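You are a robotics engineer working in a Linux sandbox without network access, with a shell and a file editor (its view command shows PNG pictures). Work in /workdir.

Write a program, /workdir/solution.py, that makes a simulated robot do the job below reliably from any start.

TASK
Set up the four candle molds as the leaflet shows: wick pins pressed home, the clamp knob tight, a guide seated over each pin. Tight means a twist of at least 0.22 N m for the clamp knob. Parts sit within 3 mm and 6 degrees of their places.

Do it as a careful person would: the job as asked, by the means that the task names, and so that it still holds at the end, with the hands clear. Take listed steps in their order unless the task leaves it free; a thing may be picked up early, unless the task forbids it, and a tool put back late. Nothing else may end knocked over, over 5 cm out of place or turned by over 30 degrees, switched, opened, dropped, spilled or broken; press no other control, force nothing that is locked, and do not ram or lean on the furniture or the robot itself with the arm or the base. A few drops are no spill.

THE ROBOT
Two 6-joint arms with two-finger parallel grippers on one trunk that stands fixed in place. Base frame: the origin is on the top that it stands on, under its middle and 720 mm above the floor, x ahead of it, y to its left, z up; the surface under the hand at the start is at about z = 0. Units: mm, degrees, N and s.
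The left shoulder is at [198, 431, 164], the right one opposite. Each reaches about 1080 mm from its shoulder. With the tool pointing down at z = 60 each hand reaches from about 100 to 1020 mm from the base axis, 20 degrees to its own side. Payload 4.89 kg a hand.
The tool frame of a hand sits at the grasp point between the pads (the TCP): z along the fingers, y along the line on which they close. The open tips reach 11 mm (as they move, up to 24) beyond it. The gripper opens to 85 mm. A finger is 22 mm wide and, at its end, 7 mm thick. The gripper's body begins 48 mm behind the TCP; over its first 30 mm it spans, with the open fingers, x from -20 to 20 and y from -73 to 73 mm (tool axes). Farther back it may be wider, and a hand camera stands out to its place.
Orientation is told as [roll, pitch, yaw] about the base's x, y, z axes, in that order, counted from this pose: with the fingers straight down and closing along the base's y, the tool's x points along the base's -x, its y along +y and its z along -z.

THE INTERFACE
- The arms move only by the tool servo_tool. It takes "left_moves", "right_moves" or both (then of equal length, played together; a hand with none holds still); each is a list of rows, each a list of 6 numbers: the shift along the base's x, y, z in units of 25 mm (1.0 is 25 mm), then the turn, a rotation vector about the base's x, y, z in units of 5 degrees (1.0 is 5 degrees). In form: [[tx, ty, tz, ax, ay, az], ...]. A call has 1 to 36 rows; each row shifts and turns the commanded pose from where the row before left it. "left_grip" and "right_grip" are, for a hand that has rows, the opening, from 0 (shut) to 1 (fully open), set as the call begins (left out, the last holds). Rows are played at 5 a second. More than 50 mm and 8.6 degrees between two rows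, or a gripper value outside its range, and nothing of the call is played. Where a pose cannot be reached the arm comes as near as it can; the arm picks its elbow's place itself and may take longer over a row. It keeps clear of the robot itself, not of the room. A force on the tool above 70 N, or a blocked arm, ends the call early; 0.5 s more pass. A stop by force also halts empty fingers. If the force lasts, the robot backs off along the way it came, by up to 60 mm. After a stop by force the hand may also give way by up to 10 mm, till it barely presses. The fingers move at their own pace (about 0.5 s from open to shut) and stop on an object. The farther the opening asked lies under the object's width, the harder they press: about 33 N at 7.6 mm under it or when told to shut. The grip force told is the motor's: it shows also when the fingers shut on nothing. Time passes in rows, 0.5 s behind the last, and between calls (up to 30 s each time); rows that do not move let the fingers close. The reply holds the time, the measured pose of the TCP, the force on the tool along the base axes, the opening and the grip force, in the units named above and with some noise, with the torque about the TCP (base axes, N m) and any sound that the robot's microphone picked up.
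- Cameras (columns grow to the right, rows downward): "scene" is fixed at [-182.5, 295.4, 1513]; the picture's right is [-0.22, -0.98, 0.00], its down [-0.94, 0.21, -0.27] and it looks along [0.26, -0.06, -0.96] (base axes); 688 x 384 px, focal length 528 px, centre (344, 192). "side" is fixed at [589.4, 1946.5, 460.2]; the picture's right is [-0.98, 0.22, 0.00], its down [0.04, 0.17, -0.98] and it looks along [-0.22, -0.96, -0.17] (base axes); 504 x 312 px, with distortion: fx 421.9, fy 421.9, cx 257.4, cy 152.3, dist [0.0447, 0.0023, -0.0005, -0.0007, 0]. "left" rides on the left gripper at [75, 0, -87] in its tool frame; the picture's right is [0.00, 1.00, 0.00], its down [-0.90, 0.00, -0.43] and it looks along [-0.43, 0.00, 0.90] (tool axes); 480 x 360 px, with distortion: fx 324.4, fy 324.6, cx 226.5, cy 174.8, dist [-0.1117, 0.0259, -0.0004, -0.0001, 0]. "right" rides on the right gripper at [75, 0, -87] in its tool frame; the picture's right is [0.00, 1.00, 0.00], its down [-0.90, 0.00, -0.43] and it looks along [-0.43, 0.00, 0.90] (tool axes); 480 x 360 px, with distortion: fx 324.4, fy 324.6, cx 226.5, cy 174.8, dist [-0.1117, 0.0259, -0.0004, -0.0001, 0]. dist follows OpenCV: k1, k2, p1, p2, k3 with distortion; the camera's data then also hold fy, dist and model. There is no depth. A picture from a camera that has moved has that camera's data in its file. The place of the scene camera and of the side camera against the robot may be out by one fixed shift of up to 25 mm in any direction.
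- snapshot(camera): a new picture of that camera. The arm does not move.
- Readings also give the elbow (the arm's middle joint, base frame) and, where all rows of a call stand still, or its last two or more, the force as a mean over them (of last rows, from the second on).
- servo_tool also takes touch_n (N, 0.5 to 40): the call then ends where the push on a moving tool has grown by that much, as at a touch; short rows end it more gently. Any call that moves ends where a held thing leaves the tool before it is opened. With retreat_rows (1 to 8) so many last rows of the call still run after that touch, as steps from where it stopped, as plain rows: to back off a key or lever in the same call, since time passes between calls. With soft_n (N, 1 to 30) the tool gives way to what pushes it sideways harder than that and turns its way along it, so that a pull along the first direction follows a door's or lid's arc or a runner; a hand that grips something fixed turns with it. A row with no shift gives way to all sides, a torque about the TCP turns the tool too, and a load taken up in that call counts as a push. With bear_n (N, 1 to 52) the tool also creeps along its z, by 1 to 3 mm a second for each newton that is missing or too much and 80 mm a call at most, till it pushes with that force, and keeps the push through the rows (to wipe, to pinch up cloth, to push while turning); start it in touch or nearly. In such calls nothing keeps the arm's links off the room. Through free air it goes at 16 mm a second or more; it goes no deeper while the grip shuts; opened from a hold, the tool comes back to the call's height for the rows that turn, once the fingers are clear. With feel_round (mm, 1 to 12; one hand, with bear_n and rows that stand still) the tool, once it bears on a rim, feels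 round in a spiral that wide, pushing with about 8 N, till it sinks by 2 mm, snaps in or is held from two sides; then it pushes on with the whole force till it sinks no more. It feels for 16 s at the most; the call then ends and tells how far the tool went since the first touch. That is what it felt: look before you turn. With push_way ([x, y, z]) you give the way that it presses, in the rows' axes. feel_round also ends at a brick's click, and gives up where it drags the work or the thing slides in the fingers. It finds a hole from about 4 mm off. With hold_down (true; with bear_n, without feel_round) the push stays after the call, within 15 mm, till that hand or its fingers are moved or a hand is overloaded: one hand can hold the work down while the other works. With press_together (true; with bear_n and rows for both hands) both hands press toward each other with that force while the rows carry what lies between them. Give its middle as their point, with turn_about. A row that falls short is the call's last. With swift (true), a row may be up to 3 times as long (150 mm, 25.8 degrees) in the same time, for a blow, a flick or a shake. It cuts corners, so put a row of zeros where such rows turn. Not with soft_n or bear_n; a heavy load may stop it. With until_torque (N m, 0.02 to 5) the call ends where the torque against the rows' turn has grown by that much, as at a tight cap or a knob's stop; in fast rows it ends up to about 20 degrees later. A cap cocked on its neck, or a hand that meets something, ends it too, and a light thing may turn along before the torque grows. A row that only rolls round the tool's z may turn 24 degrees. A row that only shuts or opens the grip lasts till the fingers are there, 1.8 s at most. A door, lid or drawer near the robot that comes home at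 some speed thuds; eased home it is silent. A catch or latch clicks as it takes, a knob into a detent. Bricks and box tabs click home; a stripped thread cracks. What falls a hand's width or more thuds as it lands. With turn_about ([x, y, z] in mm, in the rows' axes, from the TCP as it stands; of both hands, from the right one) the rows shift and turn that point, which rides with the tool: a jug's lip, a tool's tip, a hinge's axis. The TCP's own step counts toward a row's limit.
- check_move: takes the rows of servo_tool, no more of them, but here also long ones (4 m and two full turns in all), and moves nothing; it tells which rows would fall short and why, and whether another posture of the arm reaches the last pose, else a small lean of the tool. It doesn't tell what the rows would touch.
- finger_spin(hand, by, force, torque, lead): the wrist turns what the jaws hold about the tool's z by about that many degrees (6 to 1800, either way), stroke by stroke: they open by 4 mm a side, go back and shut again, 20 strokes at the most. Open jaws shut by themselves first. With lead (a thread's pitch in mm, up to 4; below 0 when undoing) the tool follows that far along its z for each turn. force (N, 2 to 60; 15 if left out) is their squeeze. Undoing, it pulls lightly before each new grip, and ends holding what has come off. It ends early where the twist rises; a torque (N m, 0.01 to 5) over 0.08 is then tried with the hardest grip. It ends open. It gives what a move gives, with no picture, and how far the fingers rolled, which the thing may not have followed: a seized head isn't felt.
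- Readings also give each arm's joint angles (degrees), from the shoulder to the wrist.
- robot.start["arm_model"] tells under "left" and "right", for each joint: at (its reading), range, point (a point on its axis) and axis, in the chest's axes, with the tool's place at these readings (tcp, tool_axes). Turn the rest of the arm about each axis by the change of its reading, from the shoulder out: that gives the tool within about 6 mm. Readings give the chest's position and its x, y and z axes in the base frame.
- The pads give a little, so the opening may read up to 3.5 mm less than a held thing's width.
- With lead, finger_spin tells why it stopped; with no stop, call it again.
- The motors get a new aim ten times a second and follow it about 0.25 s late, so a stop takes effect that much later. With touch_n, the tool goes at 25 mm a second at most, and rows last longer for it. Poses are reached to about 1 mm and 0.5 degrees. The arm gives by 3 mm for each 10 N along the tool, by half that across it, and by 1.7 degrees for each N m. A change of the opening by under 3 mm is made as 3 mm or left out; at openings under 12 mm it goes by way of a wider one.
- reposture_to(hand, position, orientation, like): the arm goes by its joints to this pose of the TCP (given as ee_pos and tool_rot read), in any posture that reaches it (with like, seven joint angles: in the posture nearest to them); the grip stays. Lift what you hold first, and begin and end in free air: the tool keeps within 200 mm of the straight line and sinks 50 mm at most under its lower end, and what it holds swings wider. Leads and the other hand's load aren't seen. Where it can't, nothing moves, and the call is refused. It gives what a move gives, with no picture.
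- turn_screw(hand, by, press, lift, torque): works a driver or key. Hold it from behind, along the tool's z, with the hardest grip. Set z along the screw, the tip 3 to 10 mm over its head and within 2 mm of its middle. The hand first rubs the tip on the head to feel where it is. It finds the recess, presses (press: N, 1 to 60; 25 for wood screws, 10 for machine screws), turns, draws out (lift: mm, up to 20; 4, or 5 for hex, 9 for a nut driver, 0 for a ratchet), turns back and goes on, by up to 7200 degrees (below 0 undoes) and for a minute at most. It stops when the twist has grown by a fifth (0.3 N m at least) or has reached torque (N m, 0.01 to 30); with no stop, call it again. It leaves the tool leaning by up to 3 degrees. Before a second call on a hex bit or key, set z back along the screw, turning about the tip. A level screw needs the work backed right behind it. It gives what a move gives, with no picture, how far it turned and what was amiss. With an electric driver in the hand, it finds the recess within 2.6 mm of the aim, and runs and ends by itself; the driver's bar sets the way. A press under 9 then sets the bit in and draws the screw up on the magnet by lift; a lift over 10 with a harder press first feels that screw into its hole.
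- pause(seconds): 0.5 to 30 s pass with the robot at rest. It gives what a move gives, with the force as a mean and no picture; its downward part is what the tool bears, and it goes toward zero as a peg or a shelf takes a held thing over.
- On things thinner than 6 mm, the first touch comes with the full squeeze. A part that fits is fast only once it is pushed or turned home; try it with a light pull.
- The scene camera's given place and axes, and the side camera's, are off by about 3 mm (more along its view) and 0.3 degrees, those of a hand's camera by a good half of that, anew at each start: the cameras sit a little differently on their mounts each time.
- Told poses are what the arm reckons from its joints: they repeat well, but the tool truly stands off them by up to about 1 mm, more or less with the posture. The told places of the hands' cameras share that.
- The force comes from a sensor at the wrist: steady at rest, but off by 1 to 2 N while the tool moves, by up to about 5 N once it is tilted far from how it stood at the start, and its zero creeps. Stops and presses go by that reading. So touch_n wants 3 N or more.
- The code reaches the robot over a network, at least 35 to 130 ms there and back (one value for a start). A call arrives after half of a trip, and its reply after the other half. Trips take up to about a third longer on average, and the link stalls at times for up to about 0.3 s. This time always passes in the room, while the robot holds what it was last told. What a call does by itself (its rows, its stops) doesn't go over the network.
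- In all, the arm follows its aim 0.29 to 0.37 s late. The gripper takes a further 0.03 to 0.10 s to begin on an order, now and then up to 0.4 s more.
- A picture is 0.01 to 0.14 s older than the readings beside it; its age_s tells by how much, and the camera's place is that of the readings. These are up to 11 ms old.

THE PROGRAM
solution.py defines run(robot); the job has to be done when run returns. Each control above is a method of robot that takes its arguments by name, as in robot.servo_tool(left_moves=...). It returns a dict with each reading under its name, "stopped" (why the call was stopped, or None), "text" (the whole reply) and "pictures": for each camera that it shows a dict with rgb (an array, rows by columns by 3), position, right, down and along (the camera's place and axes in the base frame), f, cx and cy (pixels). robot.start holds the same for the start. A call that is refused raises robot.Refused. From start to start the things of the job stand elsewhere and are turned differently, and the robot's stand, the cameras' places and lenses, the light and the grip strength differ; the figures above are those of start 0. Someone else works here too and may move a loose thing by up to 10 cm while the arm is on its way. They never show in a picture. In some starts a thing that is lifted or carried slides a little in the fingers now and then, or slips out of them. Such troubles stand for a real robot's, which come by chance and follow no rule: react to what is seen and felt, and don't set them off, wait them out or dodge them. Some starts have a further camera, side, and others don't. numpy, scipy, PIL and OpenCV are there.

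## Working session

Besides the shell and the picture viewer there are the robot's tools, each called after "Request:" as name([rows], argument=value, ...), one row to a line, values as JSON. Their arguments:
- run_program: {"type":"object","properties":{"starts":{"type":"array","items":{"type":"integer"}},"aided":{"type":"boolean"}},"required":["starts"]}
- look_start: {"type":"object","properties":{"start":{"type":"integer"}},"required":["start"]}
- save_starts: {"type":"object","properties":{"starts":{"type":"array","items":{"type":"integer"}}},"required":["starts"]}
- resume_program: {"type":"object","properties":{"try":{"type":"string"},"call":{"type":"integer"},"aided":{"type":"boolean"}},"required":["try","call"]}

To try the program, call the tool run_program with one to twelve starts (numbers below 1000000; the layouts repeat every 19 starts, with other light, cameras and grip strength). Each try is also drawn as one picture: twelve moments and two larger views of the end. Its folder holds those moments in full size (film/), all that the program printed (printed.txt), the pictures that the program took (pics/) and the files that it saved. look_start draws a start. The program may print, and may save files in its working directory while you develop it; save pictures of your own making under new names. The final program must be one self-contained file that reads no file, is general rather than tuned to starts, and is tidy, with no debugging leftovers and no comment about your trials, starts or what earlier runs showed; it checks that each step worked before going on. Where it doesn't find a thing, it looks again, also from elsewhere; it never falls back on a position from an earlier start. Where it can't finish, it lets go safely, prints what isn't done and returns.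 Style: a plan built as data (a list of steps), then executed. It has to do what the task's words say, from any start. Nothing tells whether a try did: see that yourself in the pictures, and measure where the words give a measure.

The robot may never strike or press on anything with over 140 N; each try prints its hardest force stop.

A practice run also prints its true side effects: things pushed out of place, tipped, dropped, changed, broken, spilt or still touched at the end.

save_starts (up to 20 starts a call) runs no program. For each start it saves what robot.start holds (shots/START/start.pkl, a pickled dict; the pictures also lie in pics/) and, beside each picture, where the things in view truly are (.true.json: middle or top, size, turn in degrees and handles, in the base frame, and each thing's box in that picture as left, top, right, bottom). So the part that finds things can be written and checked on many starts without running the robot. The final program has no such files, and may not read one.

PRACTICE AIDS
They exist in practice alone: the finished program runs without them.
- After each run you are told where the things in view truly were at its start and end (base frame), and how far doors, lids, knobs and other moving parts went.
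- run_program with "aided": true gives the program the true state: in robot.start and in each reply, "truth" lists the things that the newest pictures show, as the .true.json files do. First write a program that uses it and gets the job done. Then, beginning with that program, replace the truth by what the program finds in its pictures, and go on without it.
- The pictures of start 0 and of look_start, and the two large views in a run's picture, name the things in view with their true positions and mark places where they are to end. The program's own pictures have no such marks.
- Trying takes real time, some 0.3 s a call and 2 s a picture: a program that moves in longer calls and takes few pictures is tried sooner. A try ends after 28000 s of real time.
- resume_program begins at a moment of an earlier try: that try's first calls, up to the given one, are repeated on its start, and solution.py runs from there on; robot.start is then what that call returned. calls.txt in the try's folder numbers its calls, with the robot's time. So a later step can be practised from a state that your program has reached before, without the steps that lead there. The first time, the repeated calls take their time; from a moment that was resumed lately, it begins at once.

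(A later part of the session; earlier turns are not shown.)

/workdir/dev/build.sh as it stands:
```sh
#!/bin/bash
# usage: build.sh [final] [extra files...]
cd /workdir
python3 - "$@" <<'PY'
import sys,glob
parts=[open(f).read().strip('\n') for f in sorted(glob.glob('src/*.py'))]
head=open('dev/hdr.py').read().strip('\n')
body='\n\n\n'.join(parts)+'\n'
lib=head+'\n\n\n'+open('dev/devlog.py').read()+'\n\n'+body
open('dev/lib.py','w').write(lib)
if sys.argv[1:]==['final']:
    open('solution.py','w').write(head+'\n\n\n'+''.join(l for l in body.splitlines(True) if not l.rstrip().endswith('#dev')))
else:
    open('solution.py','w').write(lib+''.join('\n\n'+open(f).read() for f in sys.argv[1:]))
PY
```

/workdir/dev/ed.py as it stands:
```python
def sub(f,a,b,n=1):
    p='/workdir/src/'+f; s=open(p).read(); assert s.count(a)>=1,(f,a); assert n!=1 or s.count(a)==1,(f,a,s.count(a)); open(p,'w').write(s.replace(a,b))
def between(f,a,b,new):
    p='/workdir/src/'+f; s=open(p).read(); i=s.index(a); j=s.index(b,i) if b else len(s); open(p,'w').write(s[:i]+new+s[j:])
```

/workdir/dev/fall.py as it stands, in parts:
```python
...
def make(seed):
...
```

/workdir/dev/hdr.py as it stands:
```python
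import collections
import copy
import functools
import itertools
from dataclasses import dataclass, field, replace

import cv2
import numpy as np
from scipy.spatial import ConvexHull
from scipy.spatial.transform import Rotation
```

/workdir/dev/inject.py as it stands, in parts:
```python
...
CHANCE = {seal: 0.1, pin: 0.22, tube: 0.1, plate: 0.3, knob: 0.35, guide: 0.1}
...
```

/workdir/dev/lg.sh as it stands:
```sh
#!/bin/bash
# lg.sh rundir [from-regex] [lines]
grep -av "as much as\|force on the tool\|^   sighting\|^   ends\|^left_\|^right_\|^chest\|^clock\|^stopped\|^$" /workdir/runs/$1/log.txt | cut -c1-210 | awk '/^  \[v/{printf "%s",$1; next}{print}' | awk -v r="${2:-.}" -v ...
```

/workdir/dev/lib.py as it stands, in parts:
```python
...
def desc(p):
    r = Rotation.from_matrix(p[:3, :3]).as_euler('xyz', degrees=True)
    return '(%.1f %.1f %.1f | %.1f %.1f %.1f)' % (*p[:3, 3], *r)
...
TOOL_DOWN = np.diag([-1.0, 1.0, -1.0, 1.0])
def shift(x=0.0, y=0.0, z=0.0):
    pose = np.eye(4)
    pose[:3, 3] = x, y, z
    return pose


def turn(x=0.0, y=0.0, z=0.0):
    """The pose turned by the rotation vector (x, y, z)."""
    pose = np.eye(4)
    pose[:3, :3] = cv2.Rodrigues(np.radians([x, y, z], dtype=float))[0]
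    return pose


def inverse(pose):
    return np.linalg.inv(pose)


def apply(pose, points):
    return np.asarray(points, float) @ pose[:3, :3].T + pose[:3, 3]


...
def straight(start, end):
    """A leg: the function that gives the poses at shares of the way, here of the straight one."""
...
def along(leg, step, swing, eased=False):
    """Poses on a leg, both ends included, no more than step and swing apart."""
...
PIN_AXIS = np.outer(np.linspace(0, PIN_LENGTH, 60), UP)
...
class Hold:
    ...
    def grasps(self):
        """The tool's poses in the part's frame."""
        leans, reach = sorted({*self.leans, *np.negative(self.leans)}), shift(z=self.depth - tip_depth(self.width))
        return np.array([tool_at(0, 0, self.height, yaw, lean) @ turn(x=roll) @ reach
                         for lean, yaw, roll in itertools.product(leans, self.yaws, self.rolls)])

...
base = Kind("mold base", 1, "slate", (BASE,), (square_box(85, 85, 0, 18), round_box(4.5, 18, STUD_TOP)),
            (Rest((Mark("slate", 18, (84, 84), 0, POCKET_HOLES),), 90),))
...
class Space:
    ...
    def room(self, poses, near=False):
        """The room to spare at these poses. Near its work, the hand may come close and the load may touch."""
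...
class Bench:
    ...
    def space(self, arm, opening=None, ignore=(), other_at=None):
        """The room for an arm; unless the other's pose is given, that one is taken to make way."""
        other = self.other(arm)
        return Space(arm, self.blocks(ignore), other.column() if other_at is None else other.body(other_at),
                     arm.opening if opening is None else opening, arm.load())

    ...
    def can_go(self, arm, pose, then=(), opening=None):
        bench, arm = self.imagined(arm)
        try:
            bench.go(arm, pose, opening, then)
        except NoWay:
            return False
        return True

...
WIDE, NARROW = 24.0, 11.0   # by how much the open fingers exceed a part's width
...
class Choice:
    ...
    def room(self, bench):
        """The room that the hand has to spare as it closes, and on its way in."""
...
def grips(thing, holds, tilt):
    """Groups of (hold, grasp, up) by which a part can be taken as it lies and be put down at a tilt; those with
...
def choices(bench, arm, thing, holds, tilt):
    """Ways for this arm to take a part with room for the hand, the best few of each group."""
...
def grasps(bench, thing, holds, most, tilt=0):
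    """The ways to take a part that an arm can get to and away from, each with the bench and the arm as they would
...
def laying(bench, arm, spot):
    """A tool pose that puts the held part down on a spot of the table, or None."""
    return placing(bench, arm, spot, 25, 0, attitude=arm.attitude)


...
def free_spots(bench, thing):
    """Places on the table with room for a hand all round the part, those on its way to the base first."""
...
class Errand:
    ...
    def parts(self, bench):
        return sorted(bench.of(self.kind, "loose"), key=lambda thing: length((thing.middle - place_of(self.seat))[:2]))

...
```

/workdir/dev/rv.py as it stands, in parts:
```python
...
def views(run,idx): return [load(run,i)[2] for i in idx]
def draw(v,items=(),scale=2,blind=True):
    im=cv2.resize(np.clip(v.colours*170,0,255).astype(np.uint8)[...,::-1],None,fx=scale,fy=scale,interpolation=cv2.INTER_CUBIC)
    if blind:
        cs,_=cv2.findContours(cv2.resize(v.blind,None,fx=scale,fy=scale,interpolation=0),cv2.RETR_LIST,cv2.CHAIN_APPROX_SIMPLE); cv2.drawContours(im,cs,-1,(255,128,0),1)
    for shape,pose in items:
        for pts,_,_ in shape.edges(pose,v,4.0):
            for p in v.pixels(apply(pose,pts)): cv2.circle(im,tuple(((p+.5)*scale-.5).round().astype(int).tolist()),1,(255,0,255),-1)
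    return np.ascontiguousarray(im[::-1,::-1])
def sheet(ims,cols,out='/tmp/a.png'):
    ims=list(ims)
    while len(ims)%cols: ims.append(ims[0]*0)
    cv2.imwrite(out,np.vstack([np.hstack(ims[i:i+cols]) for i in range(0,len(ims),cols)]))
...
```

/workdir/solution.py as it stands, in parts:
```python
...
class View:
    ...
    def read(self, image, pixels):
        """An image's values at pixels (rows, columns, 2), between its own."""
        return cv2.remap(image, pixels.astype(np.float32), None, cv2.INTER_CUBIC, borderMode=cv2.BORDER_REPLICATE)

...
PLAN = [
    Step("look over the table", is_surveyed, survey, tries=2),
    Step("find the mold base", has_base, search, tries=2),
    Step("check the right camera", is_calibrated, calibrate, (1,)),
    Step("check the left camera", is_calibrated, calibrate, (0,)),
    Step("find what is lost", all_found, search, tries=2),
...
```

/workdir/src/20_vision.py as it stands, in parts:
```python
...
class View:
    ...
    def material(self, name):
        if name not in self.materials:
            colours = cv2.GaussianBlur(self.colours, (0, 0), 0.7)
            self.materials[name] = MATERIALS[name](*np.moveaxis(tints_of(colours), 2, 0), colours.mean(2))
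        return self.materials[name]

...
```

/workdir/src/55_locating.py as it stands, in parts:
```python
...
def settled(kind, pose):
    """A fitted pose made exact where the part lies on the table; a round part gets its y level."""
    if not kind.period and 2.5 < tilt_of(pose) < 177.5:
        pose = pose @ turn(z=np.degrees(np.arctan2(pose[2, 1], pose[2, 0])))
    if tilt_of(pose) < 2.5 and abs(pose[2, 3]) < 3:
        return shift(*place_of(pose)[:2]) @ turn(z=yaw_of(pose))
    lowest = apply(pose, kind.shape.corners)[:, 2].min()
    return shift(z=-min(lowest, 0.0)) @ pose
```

```bash
cd /workdir/dev; python3 - <<'E'
from ed import *
sub('55_locating.py','''    if not kind.period and 2.5 <''','''    if kind is pin and apply(pose, PIN_AXIS)[:, 2].max() < 5:
        pose = shift(*pose[:2, 3], 2) @ turn(z=np.degrees(np.arctan2(pose[1, 2], pose[0, 2]))) @ turn(y=90)
    if not kind.period and 2.5 <''')
E
./build.sh; cat fall.py | head -70; (OMP_NUM_THREADS=1 timeout 550 python3 fall.py 600 640 2 > /tmp/f0 2>&1 & OMP_NUM_THREADS=1 timeout 550 python3 fall.py 601 640 2 > /tmp/f1 2>&1; wait); cut -c1-170 /tmp/f0 /tmp/f1
```

```text
# planner test: one part of a kind lies in an odd way somewhere between its place and the base
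from off import *
import why as W, signal
UPS={seal:[(0,0,-1),(1,0,0),(0,0,1)],pin:[(1,0,0)],tube:[(0,0,-1),(1,0,0.05),(1,0,0.05),(1,0,0.05)],knob:[(0,0,-1),(0,1,0),(0,0,1)],guide:[(0,0,-1),(0,1,0),(0,1,-.17),(0,0,1)]}
LS=layouts()
def alarm(*a): raise TimeoutError
signal.signal(signal.SIGALRM,alarm)
def make(seed):
    r=np.random.default_rng(seed); n=sorted(LS)[r.integers(len(LS))]; kind=list(UPS)[seed%5]
    b=setup(n,LS[n])
    if not has_room(b): b.base.put('loose',shift(30,-15)@b.base.pose)
    for k in (seal,pin,tube,plate,knob):
        if k is kind: break
        for t,site in zip(b.of(k),FITTINGS[k].sites): t.put('fitted',seat_of(b,k,site),b.base,site); t.fast=True
    ts=b.of(kind); t=ts[r.integers(kind.count)]; a=t.middle; up=np.array(UPS[kind][r.integers(len(UPS[kind]))],float); up/=length(up)
    for o,site in zip([o for o in ts if o is not t],FITTINGS[kind].sites): o.put('fitted',seat_of(b,kind,site),b.base,site); o.fast=True
    for _ in range(1000):
        p=a+r.uniform()**2*(b.base.middle-a)+r.normal(0,70,3); pose=shift(*p[:2])@turn(z=r.uniform(0,360))@kind.resting(up)
        if b.on_table(p) and gap_to_blocks(kind.spheres(pose),b.blocks([t])+MAST+[post(shift(60,y),80,0,200) for y in (420,-420)])>1: break
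    lib.log=lambda *a,**k:None; lodge(b,t,settled(kind,pose))
    return b,t,n,kind,up,p
def case(seed,verbose=False):
    b,t,n,kind,up,p=make(seed); t0=time.process_time(); signal.alarm(150)
    try: res,ev=execute(b,verbose,lambda s:s.action in (fit_part,review) and (not s.arguments or s.arguments[0] is not kind))
    except TimeoutError: res,ev='FAIL time',[]
    signal.alarm(0)
    print(seed,n,kind.name,up.round(1),p[:2].round(),res,brief(ev),'cpu %.0f'%(time.process_time()-t0),flush=True)
    if res!='ok' and verbose:
        for t in b.of(kind,'loose'): W.why(b,t,90*round(tilt_of(t.pose)/90))
stub()
if __name__=='__main__':
    a=[int(x) for x in sys.argv[1:]]
    for s in (range(*a) if len(a)>1 else a): case(s,len(a)==1)
600 5 rubber seal [1. 0. 0.] [454.  89.] ok seL1 > seL cpu 2
602 3 mold tube [1. 0. 0.] [353. 245.] ok tuR1 > tuL cpu 2
604 3 pin guide [0. 1. 0.] [ 353. -137.] ok guR1n > guR cpu 2
606 13 wick pin [1. 0. 0.] [346. 109.] ok piL1 piL cpu 2
608 7 clamp knob [0. 1. 0.] [ 53. 129.] ok knL2 > knR2 > knR cpu 8
610 8 rubber seal [0. 0. 1.] [129. 168.] ok seL cpu 1
612 13 mold tube [1. 0. 0.] [295. 314.] ok tuL1 > tuL cpu 2
614 13 pin guide [ 0.  0. -1.] [469. 380.] ok guL1 > guL1 > guL cpu 3
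616 7 wick pin [1. 0. 0.] [ 94. 219.] ok piL1 piL cpu 2
618 3 clamp knob [0. 1. 0.] [502.  37.] ok knL2 > knL cpu 2
620 16 rubber seal [0. 0. 1.] [482.  51.] ok seL cpu 1
622 6 mold tube [1. 0. 0.] [171. 545.] ok tuL1 > tuL cpu 2
624 5 pin guide [0. 0. 1.] [484. -20.] ok guR cpu 1
626 15 wick pin [1. 0. 0.] [ 283. -212.] ok piR1 piR cpu 1
628 1 clamp knob [0. 0. 1.] [230. -45.] ok knR cpu 1
630 6 rubber seal [ 0.  0. -1.] [381. 694.] ok seL2 > seL1 > seL cpu 3
632 6 mold tube [1. 0. 0.] [153. 520.] ok tuL1 > tuL cpu 2
634 6 pin guide [0. 0. 1.] [210. 487.] ok guL1 > guL cpu 2
636 3 wick pin [1. 0. 0.] [ 389. -109.] ok piR1 piL cpu 1
638 16 clamp knob [ 0.  0. -1.] [ 451. -295.] ok knR2 > knR2 > knR cpu 3
601 5 wick pin [1. 0. 0.] [179.  19.] ok piL1 piL cpu 1
603 0 clamp knob [ 0.  0. -1.] [428.  58.] ok knL2 > knR2 > knL2 > knL cpu 5
605 4 rubber seal [0. 0. 1.] [260. 536.] ok seL1 > seL cpu 3
607 18 mold tube [1. 0. 0.] [476. 191.] ok tuL2 > tuL2 > tuL cpu 4
609 17 pin guide [ 0.   1.  -0.2] [283.  46.] FAIL seat pin guide 4: no pin guide can be brought to its place  cpu 1
611 16 wick pin [1. 0. 0.] [ 287. -183.] ok piR3 piR cpu 1
613 6 clamp knob [0. 0. 1.] [390. 140.] ok knR cpu 1
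615 16 rubber seal [1. 0. 0.] [376. -50.] ok seR1 > seL cpu 3
617 12 mold tube [ 0.  0. -1.] [236. 433.] ok tuL2 > tuL2 > tuL cpu 3
619 6 pin guide [ 0.   1.  -0.2] [421. 115.] ok guL1 > guL cpu 2
621 5 wick pin [1. 0. 0.] [353. 108.] ok piL3n piL cpu 1
623 14 clamp knob [ 0.  0. -1.] [412.  60.] ok knL2 > knR2 > knL cpu 3
625 7 rubber seal [1. 0. 0.] [442. 358.] ok seL2 > seL1 > seL cpu 4
627 16 mold tube [ 0.  0. -1.] [163. 191.] ok tuL2 > tuL1 > tuL cpu 3
629 13 pin guide [0. 0. 1.] [500. -49.] ok guR cpu 1
631 3 wick pin [1. 0. 0.] [227.   2.] ok piL2n piL cpu 1
633 12 clamp knob [ 0.  0. -1.] [363.  35.] ok knL2 > knL2 > knL cpu 3
635 13 rubber seal [ 0.  0. -1.] [ 65. 169.] FAIL time  cpu 149
637 2 mold tube [ 0.  0. -1.] [261. 515.] ok tuL2 > tuL1 > tuL cpu 3
639 16 pin guide [0. 1. 0.] [ 173. -318.] ok guR1 > guR cpu 2
```

```bash
cd /workdir/dev; cat why.py | head -40; OMP_NUM_THREADS=1 timeout 200 python3 fall.py 609 2>&1 | cut -c1-200 | tail -22 & OMP_NUM_THREADS=1 timeout 200 python3 fall.py 635 2>&1 | cut -c1-200 | tail -22; wait
```

```text
# why can't a thing be taken?
from off import *
def parts(sp,poses):
    g=sp.arm.spheres(poses,sp.opening,sp.load)
    if g is None:
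        P=sp.arm.kinematics.postures(np.reshape(poses,(-1,4,4))); return 'joints' if np.isfinite(P).all() else 'axis'
    hand=g['hand']; front=np.concatenate([hand,g['wrist']],1); limbs=np.concatenate([g['upper arm'],g['forearm'],g['wrist']],1); trunk=np.concatenate([g['column'],g['upper arm']],1)
    d=dict(table=10*(hand[...,2]-hand[...,3]).min(),hand=gap_to_blocks(hand,sp.blocks)-2,limbs=gap_to_blocks(limbs,sp.blocks)-8,mast=gap_to_blocks(np.concatenate([hand,limbs],1),MAST)-6,self=gap_between(front,trunk)-SELF_GAP,fore=gap_between(g['forearm'],g['column'])-SELF_GAP,other=gap_between(np.concatenate([hand,limbs],1),sp.other)-SELF_GAP)
    return '+'.join(k for k,v in d.items() if v<0) or 'ok'
def why(b,t,upright=0):
    print(t.kind.name,desc(t.pose),'near',[(o.kind.name,o.middle[:2].round()) for o in b.standing() if o is not t and o.carrier is None and apart(o.pose,t.pose)<200],'leaflet',desc(b.leaflet))
    for arm in b.arms:
        c=collections.Counter()
        for g in grips(t,t.kind.holds,upright):
            for hold,grasp,up in g:
                ch=Choice(arm,t,hold,grasp,up,hold.width+NARROW)
                r=parts(b.space(arm,ch.opening,[t]),along(straight(ch.hover,ch.pose),15,5))
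                if r=='ok' and c['ok']+c['noway']<6 and not b.can_go(arm,ch.hover,[ch.pose],ch.opening): r='noway'
                c[r]+=1
        print(' ',arm.name,dict(c))
if __name__=='__main__':
    stub(); n=int(sys.argv[1]); b=setup(n,layout(n)); r,ev=execute(b); print(r)
    k=next(k for k in KINDS if k.name in r.split(':')[1])
    for t in b.of(k,'loose'): why(b,t)
609 17 pin guide [ 0.   1.  -0.2] [283.  46.] FAIL seat pin guide 4: no pin guide can be brought to its place  cpu 1
pin guide (278.6 38.1 11.1 | 99.6 0.0 152.8) near [('mold base', array([395., 134.])), ('pin rack', array([231., -36.]))] leaflet (558.8 -10.7 0.0 | 0.0 27.7 1.5)
  left {'hand': 11, 'ok': 3, 'joints': 1, 'hand+limbs': 6, 'table+hand+limbs': 1}
  right {'hand': 12, 'ok': 3, 'hand+limbs': 4, 'joints': 3}
take rubber seal left (51.3 168.1 19.9 | -0.0 70.0 -174.2) 2 77.0 [-0.  -0.8  0.6] 0.0
  closed 52.5 0.0 [0. 0. 0.] (51.3 168.1 19.9 | -0.0 70.0 -174.2)
set aside (141.7 -94.8 22.4 | -56.0 0.0 -60.0) (137.5 -97.2 35.3 | 0.0 -54.0 30.0)
  put at (141.7 -94.8 17.4 | -56.0 0.0 -60.0)
  found rubber seal (141.7 -94.8 22.4 | 0.0 -56.0 -150.0) 56 
635 13 rubber seal [ 0.  0. -1.] [ 65. 169.] FAIL time  cpu 148
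rubber seal (141.7 -94.8 22.4 | 0.0 -56.0 -150.0) near [('pin rack', array([233., -66.]))] leaflet (557.3 130.9 0.0 | 0.0 27.7 -2.0)
  left {'ok': 38, 'noway': 2, 'mast': 22, 'hand': 21, 'other': 1}
  right {'noway': 6, 'ok': 18, 'joints': 25, 'mast': 13, 'hand': 19, 'self+fore': 2, 'axis': 1}
```

```bash
cd /workdir/dev; cat > /tmp/d.py <<'E'
import sys; sys.path.insert(0,'/workdir/dev'); sys.argv=['x']
from fall import *
b,t,n,kind,up,p=make(609)
for tilt in (0,90):
  for arm in b.arms:
    for ch in choices(b,arm,t,t.kind.holds,tilt):
        print(tilt,arm.name,t.kind.holds.index(ch.hold),desc(ch.pose@TOOL_DOWN),ch.up.round(2),b.can_go(arm,ch.hover,[ch.pose],ch.opening))
  for ch,laden,hand in grasps(b,t,t.kind.holds,12,tilt):
    sp=list(itertools.islice(free_spots(b,t),12))
    print(' grasp',hand.name,[laying(laden,hand,s) is not None for s in sp[:5]])
E
OMP_NUM_THREADS=1 python3 /tmp/d.py | head -40
```

```text
(no output)
```

```bash
cd /workdir/dev; cat > /tmp/d.py <<'E'
import sys; sys.path.insert(0,'/workdir/dev'); sys.argv=['x']
from fall import *
b,t,n,kind,up,p=make(609)
print(desc(t.pose),desc(b.base.pose), desc(inverse(b.base.pose)@t.pose))
arm=b.arms[0]
for g in grips(t,t.kind.holds,90):
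    for hold,grasp,up in g:
        ch=Choice(arm,t,hold,grasp,up,hold.width+NARROW)
        print(t.kind.holds.index(hold),desc(ch.pose@TOOL_DOWN),W.parts(b.space(arm,ch.opening,[t]),along(straight(ch.hover,ch.pose),15,5)),W.parts(b.space(arm,hold.width,[t]),ch.pose), round(b.space(arm,hold.width,[t]).room(ch.pose,True),1))
E
OMP_NUM_THREADS=1 python3 /tmp/d.py | head -40
```

```text
(278.6 38.1 11.1 | 99.6 0.0 152.8) (394.6 133.9 0.0 | 0.0 0.0 1.2) (-118.0 -93.4 11.1 | 99.6 0.0 151.6)
1 (285.9 52.4 23.2 | -0.0 9.6 62.8) hand hand -16.8
1 (285.9 52.4 23.2 | 0.0 -9.6 -117.2) hand hand -16.8
1 (284.5 49.6 24.9 | -0.0 -5.4 62.8) ok hand -1.9
1 (287.5 55.4 24.5 | -0.0 24.6 62.8) hand hand -2.4
1 (284.5 49.6 24.9 | 0.0 5.4 -117.2) hand hand -2.6
3 (286.1 52.7 28.3 | 9.6 0.0 152.8) joints joints -inf
3 (286.1 52.7 28.3 | -9.6 0.0 -27.2) hand hand -9.6
1 (287.8 56.0 24.5 | -0.0 27.6 62.8) hand hand -2.5
1 (288.4 57.3 24.4 | -0.0 34.6 62.8) hand+limbs hand+limbs -3.1
1 (287.5 55.4 24.5 | 0.0 -24.6 -117.2) hand hand -2.4
1 (282.9 46.5 26.2 | 0.0 20.4 -117.2) ok hand -2.0
1 (282.9 46.5 26.2 | -0.0 -20.4 62.8) ok hand -2.0
1 (289.3 58.9 23.7 | -0.0 44.6 62.8) hand+limbs hand+limbs -4.9
1 (287.8 56.0 24.5 | 0.0 -27.6 -117.2) hand hand -2.5
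1 (290.0 60.3 22.7 | -0.0 54.6 62.8) hand+limbs hand+limbs -6.7
1 (288.4 57.3 24.4 | 0.0 -34.6 -117.2) hand+limbs hand+limbs -3.1
1 (281.4 43.6 25.9 | 0.0 35.4 -117.2) hand hand -4.8
1 (281.4 43.6 25.9 | -0.0 -35.4 62.8) hand hand -4.8
1 (289.3 58.9 23.7 | 0.0 -44.6 -117.2) hand+limbs hand+limbs -7.6
1 (280.2 41.2 24.0 | 0.0 50.4 -117.2) hand hand -12.4
1 (290.8 61.9 20.1 | -0.0 69.6 62.8) hand+limbs hand+limbs -10.4
1 (290.0 60.3 22.7 | 0.0 -54.6 -117.2) table+hand+limbs table+hand+limbs -115.6
```

```bash
cd /workdir/dev; cat > pins.py <<'E'
# dev only: seals and pins alone, with many pins let go
CHANCE.update({seal: 0.0, pin: 0.6})
PLAN[:] = [s for s in PLAN if not (s.arguments and s.arguments[0] in (tube, plate, knob, guide))]
E
./build.sh dev/inject.py dev/pins.py; python3 -c "
import ast;ast.parse(open('/workdir/solution.py').read())"
```

```text
(no output)
```

Request:
run_program(starts=[0,2,3,8,10,15], aided=true)

```text
start 0: the program ran to its end; ended at 790 s after 319 calls; force stops 0; side effects: none; picture: runs/030_start0/film.png
truly, at the start (base frame, mm): mold base middle [285.0, 202.0, 62.0], turned -94.0 degrees; rubber seal middle [171.0, 609.0, 12.0], turned 1.0 degrees; mold tube middle [414.0, 521.0, 38.0], turned -76.0 degrees; pin guide middle [131.0, -51.0, 10.0], turned -67.0 degrees; rubber seal middle [89.0, 270.0, 12.0], turned -82.0 degrees; mold tube middle [445.0, 294.0, 38.0], turned 20.0 degrees; pin guide middle [121.0, 187.0, 10.0], turned 112.0 degrees; rubber seal middle [198.0, 406.0, 12.0], turned -24.0 degrees; mold tube middle [319.0, 424.0, 38.0], turned 88.0 degrees; pin guide middle [477.0, -160.0, 10.0], turned 85.0 degrees; rubber seal middle [306.0, 672.0, 12.0], turned -4.0 degrees; mold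 tube middle [164.0, 510.0, 38.0], turned 118.0 degrees; pin guide middle [455.0, 146.0, 10.0], turned 56.0 degrees; clamp plate middle [101.0, -197.0, 12.0], turned 9.0 degrees; wick pin middle [285.0, 8.0, 63.0], turned -90.0 degrees; wick pin middle [285.0, -32.0, 63.0], turned -90.0 degrees
truly, at the end (base frame, mm): mold base middle [285.0, 202.0, 62.0], turned -94.0 degrees; rubber seal middle [331.0, 241.0, 24.0], turned -2.0 degrees; mold tube middle [414.0, 521.0, 38.0], turned -76.0 degrees; pin guide middle [131.0, -51.0, 10.0], turned -67.0 degrees; rubber seal middle [246.0, 247.0, 24.0], turned 141.0 degrees; mold tube middle [445.0, 294.0, 38.0], turned 20.0 degrees; pin guide middle [121.0, 187.0, 10.0], turned 112.0 degrees; rubber seal middle [325.0, 157.0, 24.0], turned -52.0 degrees; mold tube middle [319.0, 424.0, 38.0], turned 88.0 degrees; pin guide middle [477.0, -160.0, 10.0], turned 85.0 degrees; rubber seal middle [240.0, 163.0, 24.0], turned 8.0 degrees; mold tube middle [164.0, 510.0, 38.0], turned 118.0 degrees; pin guide middle [455.0, 146.0, 10.0], turned 56.0 degrees; clamp plate middle [101.0, -197.0, 12.0], turned 9.0 degrees; wick pin middle [286.0, 239.0, 20.0], turned 28.0 degrees; wick pin middle [324.0, 12.0, 2.0], turned 7.0 degrees
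insert wick pin 1: the wick pin has left the left hand
insert wick pin 1: the wick pin has left the left hand
insert wick pin 1: the wick pin has left the right hand
insert wick pin 1: the wick pin is not where it should be
insert wick pin 1: the wick pin is not where it should be
insert wick pin 1: the wick pin is not where it should be
Not done: insert wick pin 1; press home wick pin 1; insert wick pin 2; press home wick pin 2; insert wick pin 3; press home wick pin 3; insert wick pin 4; press home wick pin 4; look the molds over

start 2: the program ran to its end; ended at 220 s after 93 calls; force stops 0; side effects: none; picture: runs/030_start2/film.png
truly, at the start (base frame, mm): mold base middle [309.0, 125.0, 62.0], turned 90.0 degrees; rubber seal middle [435.0, 478.0, 12.0], turned 169.0 degrees; mold tube middle [196.0, 316.0, 38.0], turned -34.0 degrees; pin guide middle [143.0, -32.0, 10.0], turned 156.0 degrees; rubber seal middle [391.0, 294.0, 12.0], turned -28.0 degrees; mold tube middle [231.0, 451.0, 38.0], turned 82.0 degrees; pin guide middle [427.0, -178.0, 10.0], turned 10.0 degrees; rubber seal middle [80.0, 184.0, 12.0], turned -12.0 degrees; mold tube middle [326.0, 526.0, 38.0], turned 175.0 degrees; pin guide middle [179.0, 135.0, 10.0], turned -65.0 degrees; rubber seal middle [198.0, 542.0, 12.0], turned 149.0 degrees; mold tube middle [291.0, 258.0, 38.0], turned -87.0 degrees; pin guide middle [182.0, -193.0, 10.0], turned -143.0 degrees; clamp plate middle [417.0, -336.0, 12.0], turned -174.0 degrees; wick pin middle [261.0, -63.0, 63.0], turned -69.0 degrees; wick pin middle [275.0, -100.0, 63.0], turned -69.0 degrees
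truly, at the end (base frame, mm): mold base middle [309.0, 125.0, 62.0], turned 90.0 degrees; rubber seal middle [435.0, 478.0, 12.0], turned 169.0 degrees; mold tube middle [196.0, 316.0, 38.0], turned -34.0 degrees; pin guide middle [143.0, -32.0, 10.0], turned 156.0 degrees; rubber seal middle [391.0, 294.0, 12.0], turned -28.0 degrees; mold tube middle [231.0, 451.0, 38.0], turned 82.0 degrees; pin guide middle [427.0, -178.0, 10.0], turned 10.0 degrees; rubber seal middle [80.0, 184.0, 12.0], turned -12.0 degrees; mold tube middle [326.0, 526.0, 38.0], turned 175.0 degrees; pin guide middle [179.0, 135.0, 10.0], turned -65.0 degrees; rubber seal middle [198.0, 542.0, 12.0], turned 149.0 degrees; mold tube middle [291.0, 258.0, 38.0], turned -87.0 degrees; pin guide middle [182.0, -193.0, 10.0], turned -143.0 degrees; clamp plate middle [417.0, -336.0, 12.0], turned -174.0 degrees; wick pin middle [261.0, -63.0, 63.0], turned -69.0 degrees; wick pin middle [275.0, -100.0, 63.0], turned -69.0 degrees
look over the table: not done yet
look over the table: not done yet
Not done: look over the table; find the mold base; check the right camera; check the left camera; find what is lost; draw the mold base clear of the shoulders; seat rubber seal 1; seat rubber seal 2; seat rubber seal 3; seat rubber seal 4; insert wick pin 1; press home wick pin 1; insert wick pin 2; press home wick pin 2; insert wick pin 3; press home wick pin 3; insert wick pin 4; press home wick pin 4; look the molds over

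start 3: the program ran to its end; ended at 1052 s after 400 calls; force stops 0; side effects: none; picture: runs/030_start3/film.png
truly, at the start (base frame, mm): mold base middle [275.0, 107.0, 62.0], turned -87.0 degrees; rubber seal middle [451.0, 367.0, 12.0], turned 92.0 degrees; mold tube middle [416.0, 261.0, 38.0], turned -87.0 degrees; pin guide middle [147.0, -36.0, 10.0], turned -120.0 degrees; rubber seal middle [62.0, 192.0, 12.0], turned 93.0 degrees; mold tube middle [316.0, 485.0, 38.0], turned -101.0 degrees; pin guide middle [526.0, -287.0, 10.0], turned 5.0 degrees; rubber seal middle [5.0, 290.0, 12.0], turned 124.0 degrees; mold tube middle [262.0, 377.0, 38.0], turned 17.0 degrees; pin guide middle [405.0, -41.0, 10.0], turned -157.0 degrees; rubber seal middle [530.0, 429.0, 12.0], turned -67.0 degrees; mold tube middle [256.0, 260.0, 38.0], turned 2.0 degrees; pin guide middle [426.0, 153.0, 10.0], turned -142.0 degrees; clamp plate middle [254.0, -344.0, 12.0], turned 1.0 degrees; wick pin middle [308.0, -72.0, 63.0], turned -99.0 degrees; wick pin middle [301.0, -111.0, 63.0], turned -99.0 degrees
truly, at the end (base frame, mm): mold base middle [275.0, 107.0, 62.0], turned -87.0 degrees; rubber seal middle [314.0, 152.0, 24.0], turned 169.0 degrees; mold tube middle [416.0, 261.0, 38.0], turned -87.0 degrees; pin guide middle [147.0, -36.0, 10.0], turned -120.0 degrees; rubber seal middle [230.0, 147.0, 24.0], turned 24.0 degrees; mold tube middle [316.0, 485.0, 38.0], turned -101.0 degrees; pin guide middle [526.0, -287.0, 10.0], turned 5.0 degrees; rubber seal middle [319.0, 68.0, 24.0], turned 52.0 degrees; mold tube middle [262.0, 377.0, 38.0], turned 17.0 degrees; pin guide middle [405.0, -41.0, 10.0], turned -157.0 degrees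; rubber seal middle [235.0, 62.0, 24.0], turned -33.0 degrees; mold tube middle [256.0, 260.0, 38.0], turned 2.0 degrees; pin guide middle [424.0, 154.0, 10.0], turned -140.0 degrees; clamp plate middle [254.0, -344.0, 12.0], turned 1.0 degrees; wick pin middle [349.0, 45.0, 20.0], turned -65.0 degrees; wick pin middle [300.0, -110.0, 63.0], turned -99.0 degrees
seat rubber seal 2: the rubber seal is not where it should be
seat rubber seal 2: the rubber seal has left the left hand
insert wick pin 1: the wick pin has left the right hand
insert wick pin 1: the wick pin has left the left hand
insert wick pin 1: the wick pin has left the left hand
insert wick pin 1: the wick pin has left the left hand
insert wick pin 1: the wick pin has left the left hand
insert wick pin 1: the mold base is not where it should be
Not done: insert wick pin 1; press home wick pin 1; insert wick pin 2; press home wick pin 2; insert wick pin 3; press home wick pin 3; insert wick pin 4; press home wick pin 4; look the molds over

start 8: the program ran to its end; ended at 880 s after 359 calls; force stops 0; side effects: none; picture: runs/030_start8/film.png
truly, at the start (base frame, mm): mold base middle [362.0, 0.0, 62.0], turned 179.0 degrees; rubber seal middle [106.0, 160.0, 12.0], turned 137.0 degrees; mold tube middle [274.0, 140.0, 38.0], turned -97.0 degrees; pin guide middle [330.0, -295.0, 10.0], turned 137.0 degrees; rubber seal middle [180.0, 41.0, 12.0], turned 116.0 degrees; mold tube middle [398.0, 179.0, 38.0], turned -91.0 degrees; pin guide middle [312.0, -167.0, 10.0], turned -117.0 degrees; rubber seal middle [179.0, 282.0, 12.0], turned -110.0 degrees; mold tube middle [314.0, 273.0, 38.0], turned 155.0 degrees; pin guide middle [201.0, -46.0, 10.0], turned 168.0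 degrees; rubber seal middle [201.0, 435.0, 12.0], turned -98.0 degrees; mold tube middle [362.0, 442.0, 38.0], turned 97.0 degrees; pin guide middle [381.0, -214.0, 10.0], turned 142.0 degrees; clamp plate middle [265.0, -448.0, 12.0], turned 23.0 degrees; wick pin middle [142.0, -126.0, 63.0], turned -73.0 degrees; wick pin middle [154.0, -164.0, 63.0], turned -73.0 degrees
truly, at the end (base frame, mm): mold base middle [362.0, 0.0, 62.0], turned 179.0 degrees; rubber seal middle [239.0, -121.0, 12.0], turned -128.0 degrees; mold tube middle [274.0, 140.0, 38.0], turned -97.0 degrees; pin guide middle [330.0, -295.0, 10.0], turned 137.0 degrees; rubber seal middle [322.0, 43.0, 24.0], turned -3.0 degrees; mold tube middle [398.0, 179.0, 38.0], turned -91.0 degrees; pin guide middle [312.0, -167.0, 10.0], turned -117.0 degrees; rubber seal middle [403.0, -43.0, 24.0], turned -51.0 degrees; mold tube middle [314.0, 273.0, 38.0], turned 155.0 degrees; pin guide middle [201.0, -44.0, 10.0], turned 168.0 degrees; rubber seal middle [406.0, 41.0, 24.0], turned -159.0 degrees; mold tube middle [362.0, 442.0, 38.0], turned 97.0 degrees; pin guide middle [381.0, -214.0, 10.0], turned 142.0 degrees; clamp plate middle [265.0, -448.0, 12.0], turned 23.0 degrees; wick pin middle [322.0, 43.0, 75.0], turned -69.0 degrees; wick pin middle [239.0, -121.0, 63.0], turned 73.0 degrees
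insert wick pin 1: the wick pin has left the right hand
insert wick pin 1: not done yet
insert wick pin 2: the wick pin has left the right hand
insert wick pin 2: not done yet
press home wick pin 2: 50.0 is not a number from 0.5 to 40
insert wick pin 2: 50.0 is not a number from 0.5 to 40
insert wick pin 2: 50.0 is not a number from 0.5 to 40
insert wick pin 2: 50.0 is not a number from 0.5 to 40
insert wick pin 2: 50.0 is not a number from 0.5 to 40
Not done: insert wick pin 2; press home wick pin 2; insert wick pin 3; press home wick pin 3; insert wick pin 4; press home wick pin 4; look the molds over

start 10: the program ran to its end; ended at 901 s after 340 calls; force stops 0; side effects: none; picture: runs/030_start10/film.png
truly, at the start (base frame, mm): mold base middle [276.0, -112.0, 62.0], turned -90.0 degrees; rubber seal middle [89.0, -100.0, 12.0], turned -80.0 degrees; mold tube middle [414.0, 261.0, 38.0], turned 154.0 degrees; pin guide middle [202.0, -270.0, 10.0], turned 109.0 degrees; rubber seal middle [67.0, 292.0, 12.0], turned 153.0 degrees; mold tube middle [415.0, -185.0, 38.0], turned 93.0 degrees; pin guide middle [-7.0, -280.0, 10.0], turned -142.0 degrees; rubber seal middle [299.0, 83.0, 12.0], turned -14.0 degrees; mold tube middle [459.0, 169.0, 38.0], turned 79.0 degrees; pin guide middle [361.0, -284.0, 10.0], turned 88.0 degrees; rubber seal middle [244.0, 223.0, 12.0], turned -177.0 degrees; mold tube middle [279.0, 377.0, 38.0], turned 23.0 degrees; pin guide middle [12.0, -198.0, 10.0], turned 64.0 degrees; clamp plate middle [219.0, -594.0, 12.0], turned -108.0 degrees; wick pin middle [280.0, -259.0, 63.0], turned -79.0 degrees; clamp knob middle [490.0, -329.0, 13.0], turned -26.0 degrees
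truly, at the end (base frame, mm): mold base middle [276.0, -112.0, 62.0], turned -90.0 degrees; rubber seal middle [233.0, -70.0, 24.0], turned 146.0 degrees; mold tube middle [414.0, 261.0, 38.0], turned 154.0 degrees; pin guide middle [202.0, -270.0, 10.0], turned 109.0 degrees; rubber seal middle [318.0, -155.0, 24.0], turned 138.0 degrees; mold tube middle [415.0, -185.0, 38.0], turned 93.0 degrees; pin guide middle [-7.0, -280.0, 10.0], turned -142.0 degrees; rubber seal middle [388.0, 15.0, 12.0], turned 104.0 degrees; mold tube middle [459.0, 169.0, 38.0], turned 79.0 degrees; pin guide middle [361.0, -284.0, 10.0], turned 88.0 degrees; rubber seal middle [234.0, -155.0, 24.0], turned -70.0 degrees; mold tube middle [279.0, 377.0, 38.0], turned 23.0 degrees; pin guide middle [12.0, -198.0, 10.0], turned 64.0 degrees; clamp plate middle [219.0, -594.0, 12.0], turned -108.0 degrees; wick pin middle [388.0, 15.0, 63.0], turned 138.0 degrees; wick pin middle [287.0, -298.0, 63.0], turned -79.0 degrees
insert wick pin 1: the wick pin has left the right hand
insert wick pin 1: the wick pin has left the right hand
insert wick pin 1: not done yet
press home wick pin 1: 50.0 is not a number from 0.5 to 40
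insert wick pin 1: 50.0 is not a number from 0.5 to 40
insert wick pin 1: 50.0 is not a number from 0.5 to 40
insert wick pin 1: 50.0 is not a number from 0.5 to 40
Not done: insert wick pin 1; press home wick pin 1; insert wick pin 2; press home wick pin 2; insert wick pin 3; press home wick pin 3; insert wick pin 4; press home wick pin 4; look the molds over

start 15: the program ran to its end; ended at 580 s after 239 calls; force stops 0; side effects: wax rack tipped; picture: runs/030_start15/film.png
truly, at the start (base frame, mm): mold base middle [271.0, -11.0, 62.0], turned -87.0 degrees; rubber seal middle [254.0, 149.0, 12.0], turned -21.0 degrees; mold tube middle [362.0, 318.0, 38.0], turned -103.0 degrees; pin guide middle [372.0, 145.0, 10.0], turned -13.0 degrees; rubber seal middle [93.0, 221.0, 12.0], turned -166.0 degrees; mold tube middle [363.0, 228.0, 38.0], turned -116.0 degrees; pin guide middle [404.0, -159.0, 10.0], turned -30.0 degrees; rubber seal middle [188.0, 310.0, 12.0], turned 16.0 degrees; mold tube middle [450.0, 103.0, 38.0], turned -175.0 degrees; pin guide middle [210.0, -147.0, 10.0], turned 27.0 degrees; rubber seal middle [279.0, 458.0, 12.0], turned 157.0 degrees; mold tube middle [449.0, 348.0, 38.0], turned 47.0 degrees; pin guide middle [451.0, -63.0, 10.0], turned 159.0 degrees; clamp plate middle [289.0, -372.0, 12.0], turned 31.0 degrees; wick pin middle [131.0, -82.0, 63.0], turned -88.0 degrees; wick pin middle [132.0, -122.0, 63.0], turned -88.0 degrees
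truly, at the end (base frame, mm): mold base middle [271.0, -11.0, 62.0], turned -87.0 degrees; rubber seal middle [311.0, 34.0, 24.0], turned 102.0 degrees; mold tube middle [362.0, 318.0, 38.0], turned -103.0 degrees; pin guide middle [372.0, 145.0, 10.0], turned -13.0 degrees; rubber seal middle [226.0, 29.0, 24.0], turned 63.0 degrees; mold tube middle [363.0, 228.0, 38.0], turned -116.0 degrees; pin guide middle [404.0, -159.0, 10.0], turned -30.0 degrees; rubber seal middle [231.0, -55.0, 26.0], turned -41.0 degrees; mold tube middle [450.0, 103.0, 38.0], turned -175.0 degrees; pin guide middle [261.0, -131.0, 10.0], turned 22.0 degrees; rubber seal middle [316.0, -51.0, 24.0], turned 87.0 degrees; mold tube middle [449.0, 348.0, 38.0], turned 47.0 degrees; pin guide middle [451.0, -63.0, 10.0], turned 159.0 degrees; clamp plate middle [289.0, -372.0, 12.0], turned 31.0 degrees; wick pin middle [311.0, 34.0, 75.0], turned 26.0 degrees; wick pin middle [227.0, 29.0, 75.0], turned 116.0 degrees
seat rubber seal 4: the rubber seal is not where it should be
insert wick pin 3: 50.0 is not a number from 0.5 to 40
insert wick pin 3: 50.0 is not a number from 0.5 to 40
insert wick pin 3: 50.0 is not a number from 0.5 to 40
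insert wick pin 3: 50.0 is not a number from 0.5 to 40
insert wick pin 3: 50.0 is not a number from 0.5 to 40
insert wick pin 3: 50.0 is not a number from 0.5 to 40
Not done: insert wick pin 3; press home wick pin 3; insert wick pin 4; press home wick pin 4; look the molds over
```

```bash
cd /workdir; dev/lg.sh 030_start2 . 40; echo; dev/lg.sh 030_start15 "insert wick pin 1" 70
```

```text
== look over the table 0 real 0 cpu 0
[v001  looked left 1 lost: [] [np.float64(-598.0), np.float64(802.0)] 0
[v002  looked left 2 lost: [] [np.float64(-598.0), np.float64(802.0)] 0
[v003  looked left 3 lost: [] [np.float64(-598.0), np.float64(802.0)] 0
[v004  looked right 4 lost: [] [np.float64(-599.0), np.float64(801.0)] 0
[v005  looked right 5 lost: [] [np.float64(-599.0), np.float64(801.0)] 0
[v006  looked right 6 lost: [] [np.float64(-599.0), np.float64(801.0)] 0
[v007  looked right 7 lost: [] [np.float64(-599.0), np.float64(801.0)] 0
[v008  looked right 8 lost: [] [np.float64(-599.0), np.float64(801.0)] 0
[v009  looked right 9 lost: [] [np.float64(-599.0), np.float64(801.0)] 0
[v010  looked right 10 lost: [] [np.float64(-599.0), np.float64(801.0)] 0
[v011  looked left 11 lost: [] [np.float64(-599.0), np.float64(801.0)] 0
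[v012  looked left 12 lost: [] [np.float64(-599.0), np.float64(801.0)] 0
[v013  looked left 13 lost: [] [np.float64(-599.0), np.float64(801.0)] 0
[v014  looked left 14 lost: [] [np.float64(-599.0), np.float64(801.0)] 0
[v015  looked right 15 lost: [] [np.float64(-599.0), np.float64(801.0)] 0
!! look over the table: not done yet
== look over the table 106 real 94 cpu 5
[v016  looked left 16 lost: [] [np.float64(-599.0), np.float64(801.0)] 0
[v017  looked left 17 lost: [] [np.float64(-599.0), np.float64(801.0)] 0
[v018  looked left 18 lost: [] [np.float64(-599.0), np.float64(801.0)] 0
[v019  looked right 19 lost: [] [np.float64(-599.0), np.float64(801.0)] 0
[v020  looked right 20 lost: [] [np.float64(-599.0), np.float64(801.0)] 0
[v021  looked right 21 lost: [] [np.float64(-599.0), np.float64(801.0)] 0
[v022  looked right 22 lost: [] [np.float64(-599.0), np.float64(801.0)] 0
[v023  looked right 23 lost: [] [np.float64(-599.0), np.float64(801.0)] 0
[v024  looked right 24 lost: [] [np.float64(-599.0), np.float64(801.0)] 0
[v025  looked right 25 lost: [] [np.float64(-599.0), np.float64(801.0)] 0
[v026  looked left 26 lost: [] [np.float64(-599.0), np.float64(801.0)] 0
[v027  looked left 27 lost: [] [np.float64(-599.0), np.float64(801.0)] 0
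[v028  looked left 28 lost: [] [np.float64(-599.0), np.float64(801.0)] 0
[v029  looked left 29 lost: [] [np.float64(-599.0), np.float64(801.0)] 0
[v030  looked right 30 lost: [] [np.float64(-599.0), np.float64(801.0)] 0
!! look over the table: not done yet
!! Not done: look over the table; find the mold base; check the right camera; check the left camera; find what is lost; draw the mold base clear of the shoulders; seat rubber seal 1; seat rubber seal 2; seat ru

== insert wick pin 1 353 real 344 cpu 17
take wick pin right (131.6 -82.6 74.0 | 0.0 0.0 76.4) 0 28.0 [0. 0. 1.] 331.3
[v037  sight pin rack (0.7 0.7 0.0 | 0.0 0.0 0.0) 1.0 0.64
[v038  sight pin rack (0.3 0.1 0.0 | 0.0 0.0 -0.2) 0.96 0.48
  closed 3.3 17.7 [-0.93 -0.1   0.1 ] (131.1 -81.9 73.9 | 0.2 -0.2 76.5)
[v039  sight mold base (0.1 0.7 0.0 | 0.0 0.0 -0.1) 0.92 0.7
   SOUND ['heard: snap'] 418.3
  lowered -0.5 True [0.7 1. ] [ 0.1 -0.9  1.7] 3.3
  snapped True (-1.2 -0.6 -0.5 | 0.1 0.2 -0.0)
== insert wick pin 2 422 real 424 cpu 19
take wick pin right (131.8 -121.6 74.0 | 0.0 0.0 121.2) 0 28.0 [0. 0. 1.] 421.9
[v040  sight pin rack (-0.2 -0.6 0.0 | 0.0 0.0 0.1) 0.99 0.86
[v041  sight pin rack (0.1 0.4 0.0 | 0.0 0.0 -0.0) 0.98 0.64
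  closed 3.3 16.8 [-0.72 -0.32  0.25] (132.5 -121.7 74.6 | -0.1 -0.1 121.6)
[v042  sight mold base (-0.0 -0.5 0.0 | 0.0 0.0 -0.0) 0.91 0.62
   SOUND ['heard: snap'] 459.4
  lowered -1.6 True [0.2 1. ] [-1.1 -0.7  3.2] 3.3
  snapped True (-0.5 0.5 -1.6 | -0.0 -0.4 -0.0)
== insert wick pin 3 463 real 481 cpu 20
take wick pin right (132.9 -161.7 74.0 | 0.0 0.0 -58.7) 0 28.0 [0. 0. 1.] 463.0
[v043  sight pin rack (-0.2 -0.3 0.0 | 0.0 0.0 -0.0) 0.99 0.87
[v044  sight pin rack (0.2 0.1 0.0 | 0.0 0.0 -0.0) 1.0 0.64
  closed 3.3 16.8 [-0.61 -0.4   0.31] (133.1 -162.3 73.7 | 0.1 0.2 -58.6)
   INJECT wick pin (132.9 -161.8 50.5 | 0.0 0.0 91.3)
[v045  sight mold base (0.6 0.4 0.0 | 0.0 0.0 0.0) 0.88 0.62
  lowered -17.3 False [-0.3 -0. ] [-0.8  0.   1.5] 3.3
!! insert wick pin 3: 50.0 is not a number from 0.5 to 40
== insert wick pin 3 500 real 535 cpu 21
[v046  sight mold base (0.0 -0.1 0.0 | 0.0 0.0 0.0) 0.94 0.62
  lowered -16.2 False [0.8 0.5] [0.2 0.  1.8] 3.3
!! insert wick pin 3: 50.0 is not a number from 0.5 to 40
== insert wick pin 3 512 real 558 cpu 21
[v047  sight mold base (0.2 -0.0 0.0 | 0.0 0.0 -0.0) 0.93 0.62
  lowered -15.9 False [0.3 0.4] [0.3 0.  1.4] 3.3
!! insert wick pin 3: 50.0 is not a number from 0.5 to 40
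== insert wick pin 3 522 real 580 cpu 21
[v048  sight mold base (-0.2 0.3 0.0 | 0.0 0.0 0.0) 0.95 0.62
  lowered -17.2 False [ 0.  -0.5] [-0.3  0.2  1.5] 3.3
!! insert wick pin 3: 50.0 is not a number from 0.5 to 40
== insert wick pin 3 534 real 605 cpu 21
[v049  sight mold base (0.0 -0.0 0.0 | 0.0 0.0 0.0) 0.95 0.62
  lowered -16.8 False [ 0.7 -0.1] [-0.2  0.1  1.2] 3.3
!! insert wick pin 3: 50.0 is not a number from 0.5 to 40
== insert wick pin 3 546 real 628 cpu 21
[v050  sight mold base (0.0 0.0 0.0 | 0.0 0.0 -0.0) 0.95 0.62
  lowered -16.7 False [0.3 0.6] [-0.7 -0.2  2.4] 3.3
!! insert wick pin 3: 50.0 is not a number from 0.5 to 40
set aside (255.0 -180.0 -0.0 | 0.0 0.0 180.0) (255.4 -179.9 68.7 | 0.1 0.2 30.1)
  put at (255.3 -179.2 -4.7 | -0.1 0.0 -179.9)
!! Not done: insert wick pin 3; press home wick pin 3; insert wick pin 4; press home wick pin 4; look the molds over
```

```bash
cd /workdir/dev; cat > /tmp/v.py <<'E'
import sys; sys.path.insert(0,'/workdir/dev')
from rv import *
V=views('030_start2',[1,3,4,5]); ims=[]
g=lambda a:np.repeat((np.clip(a,0,1)*255).astype(np.uint8)[::-1,::-1,None],3,2)
for v in V: ims+=[v.rgb[::-1,::-1,::-1],draw(v,scale=1),g(v.material('paper'))]; print(v.arm.tint)
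sheet(ims,3)
E
OMP_NUM_THREADS=1 python3 /tmp/v.py
```

```text
[ 0.   -0.15]
[ 0.   -0.15]
[ 0.03 -0.15]
[ 0.03 -0.15]
```

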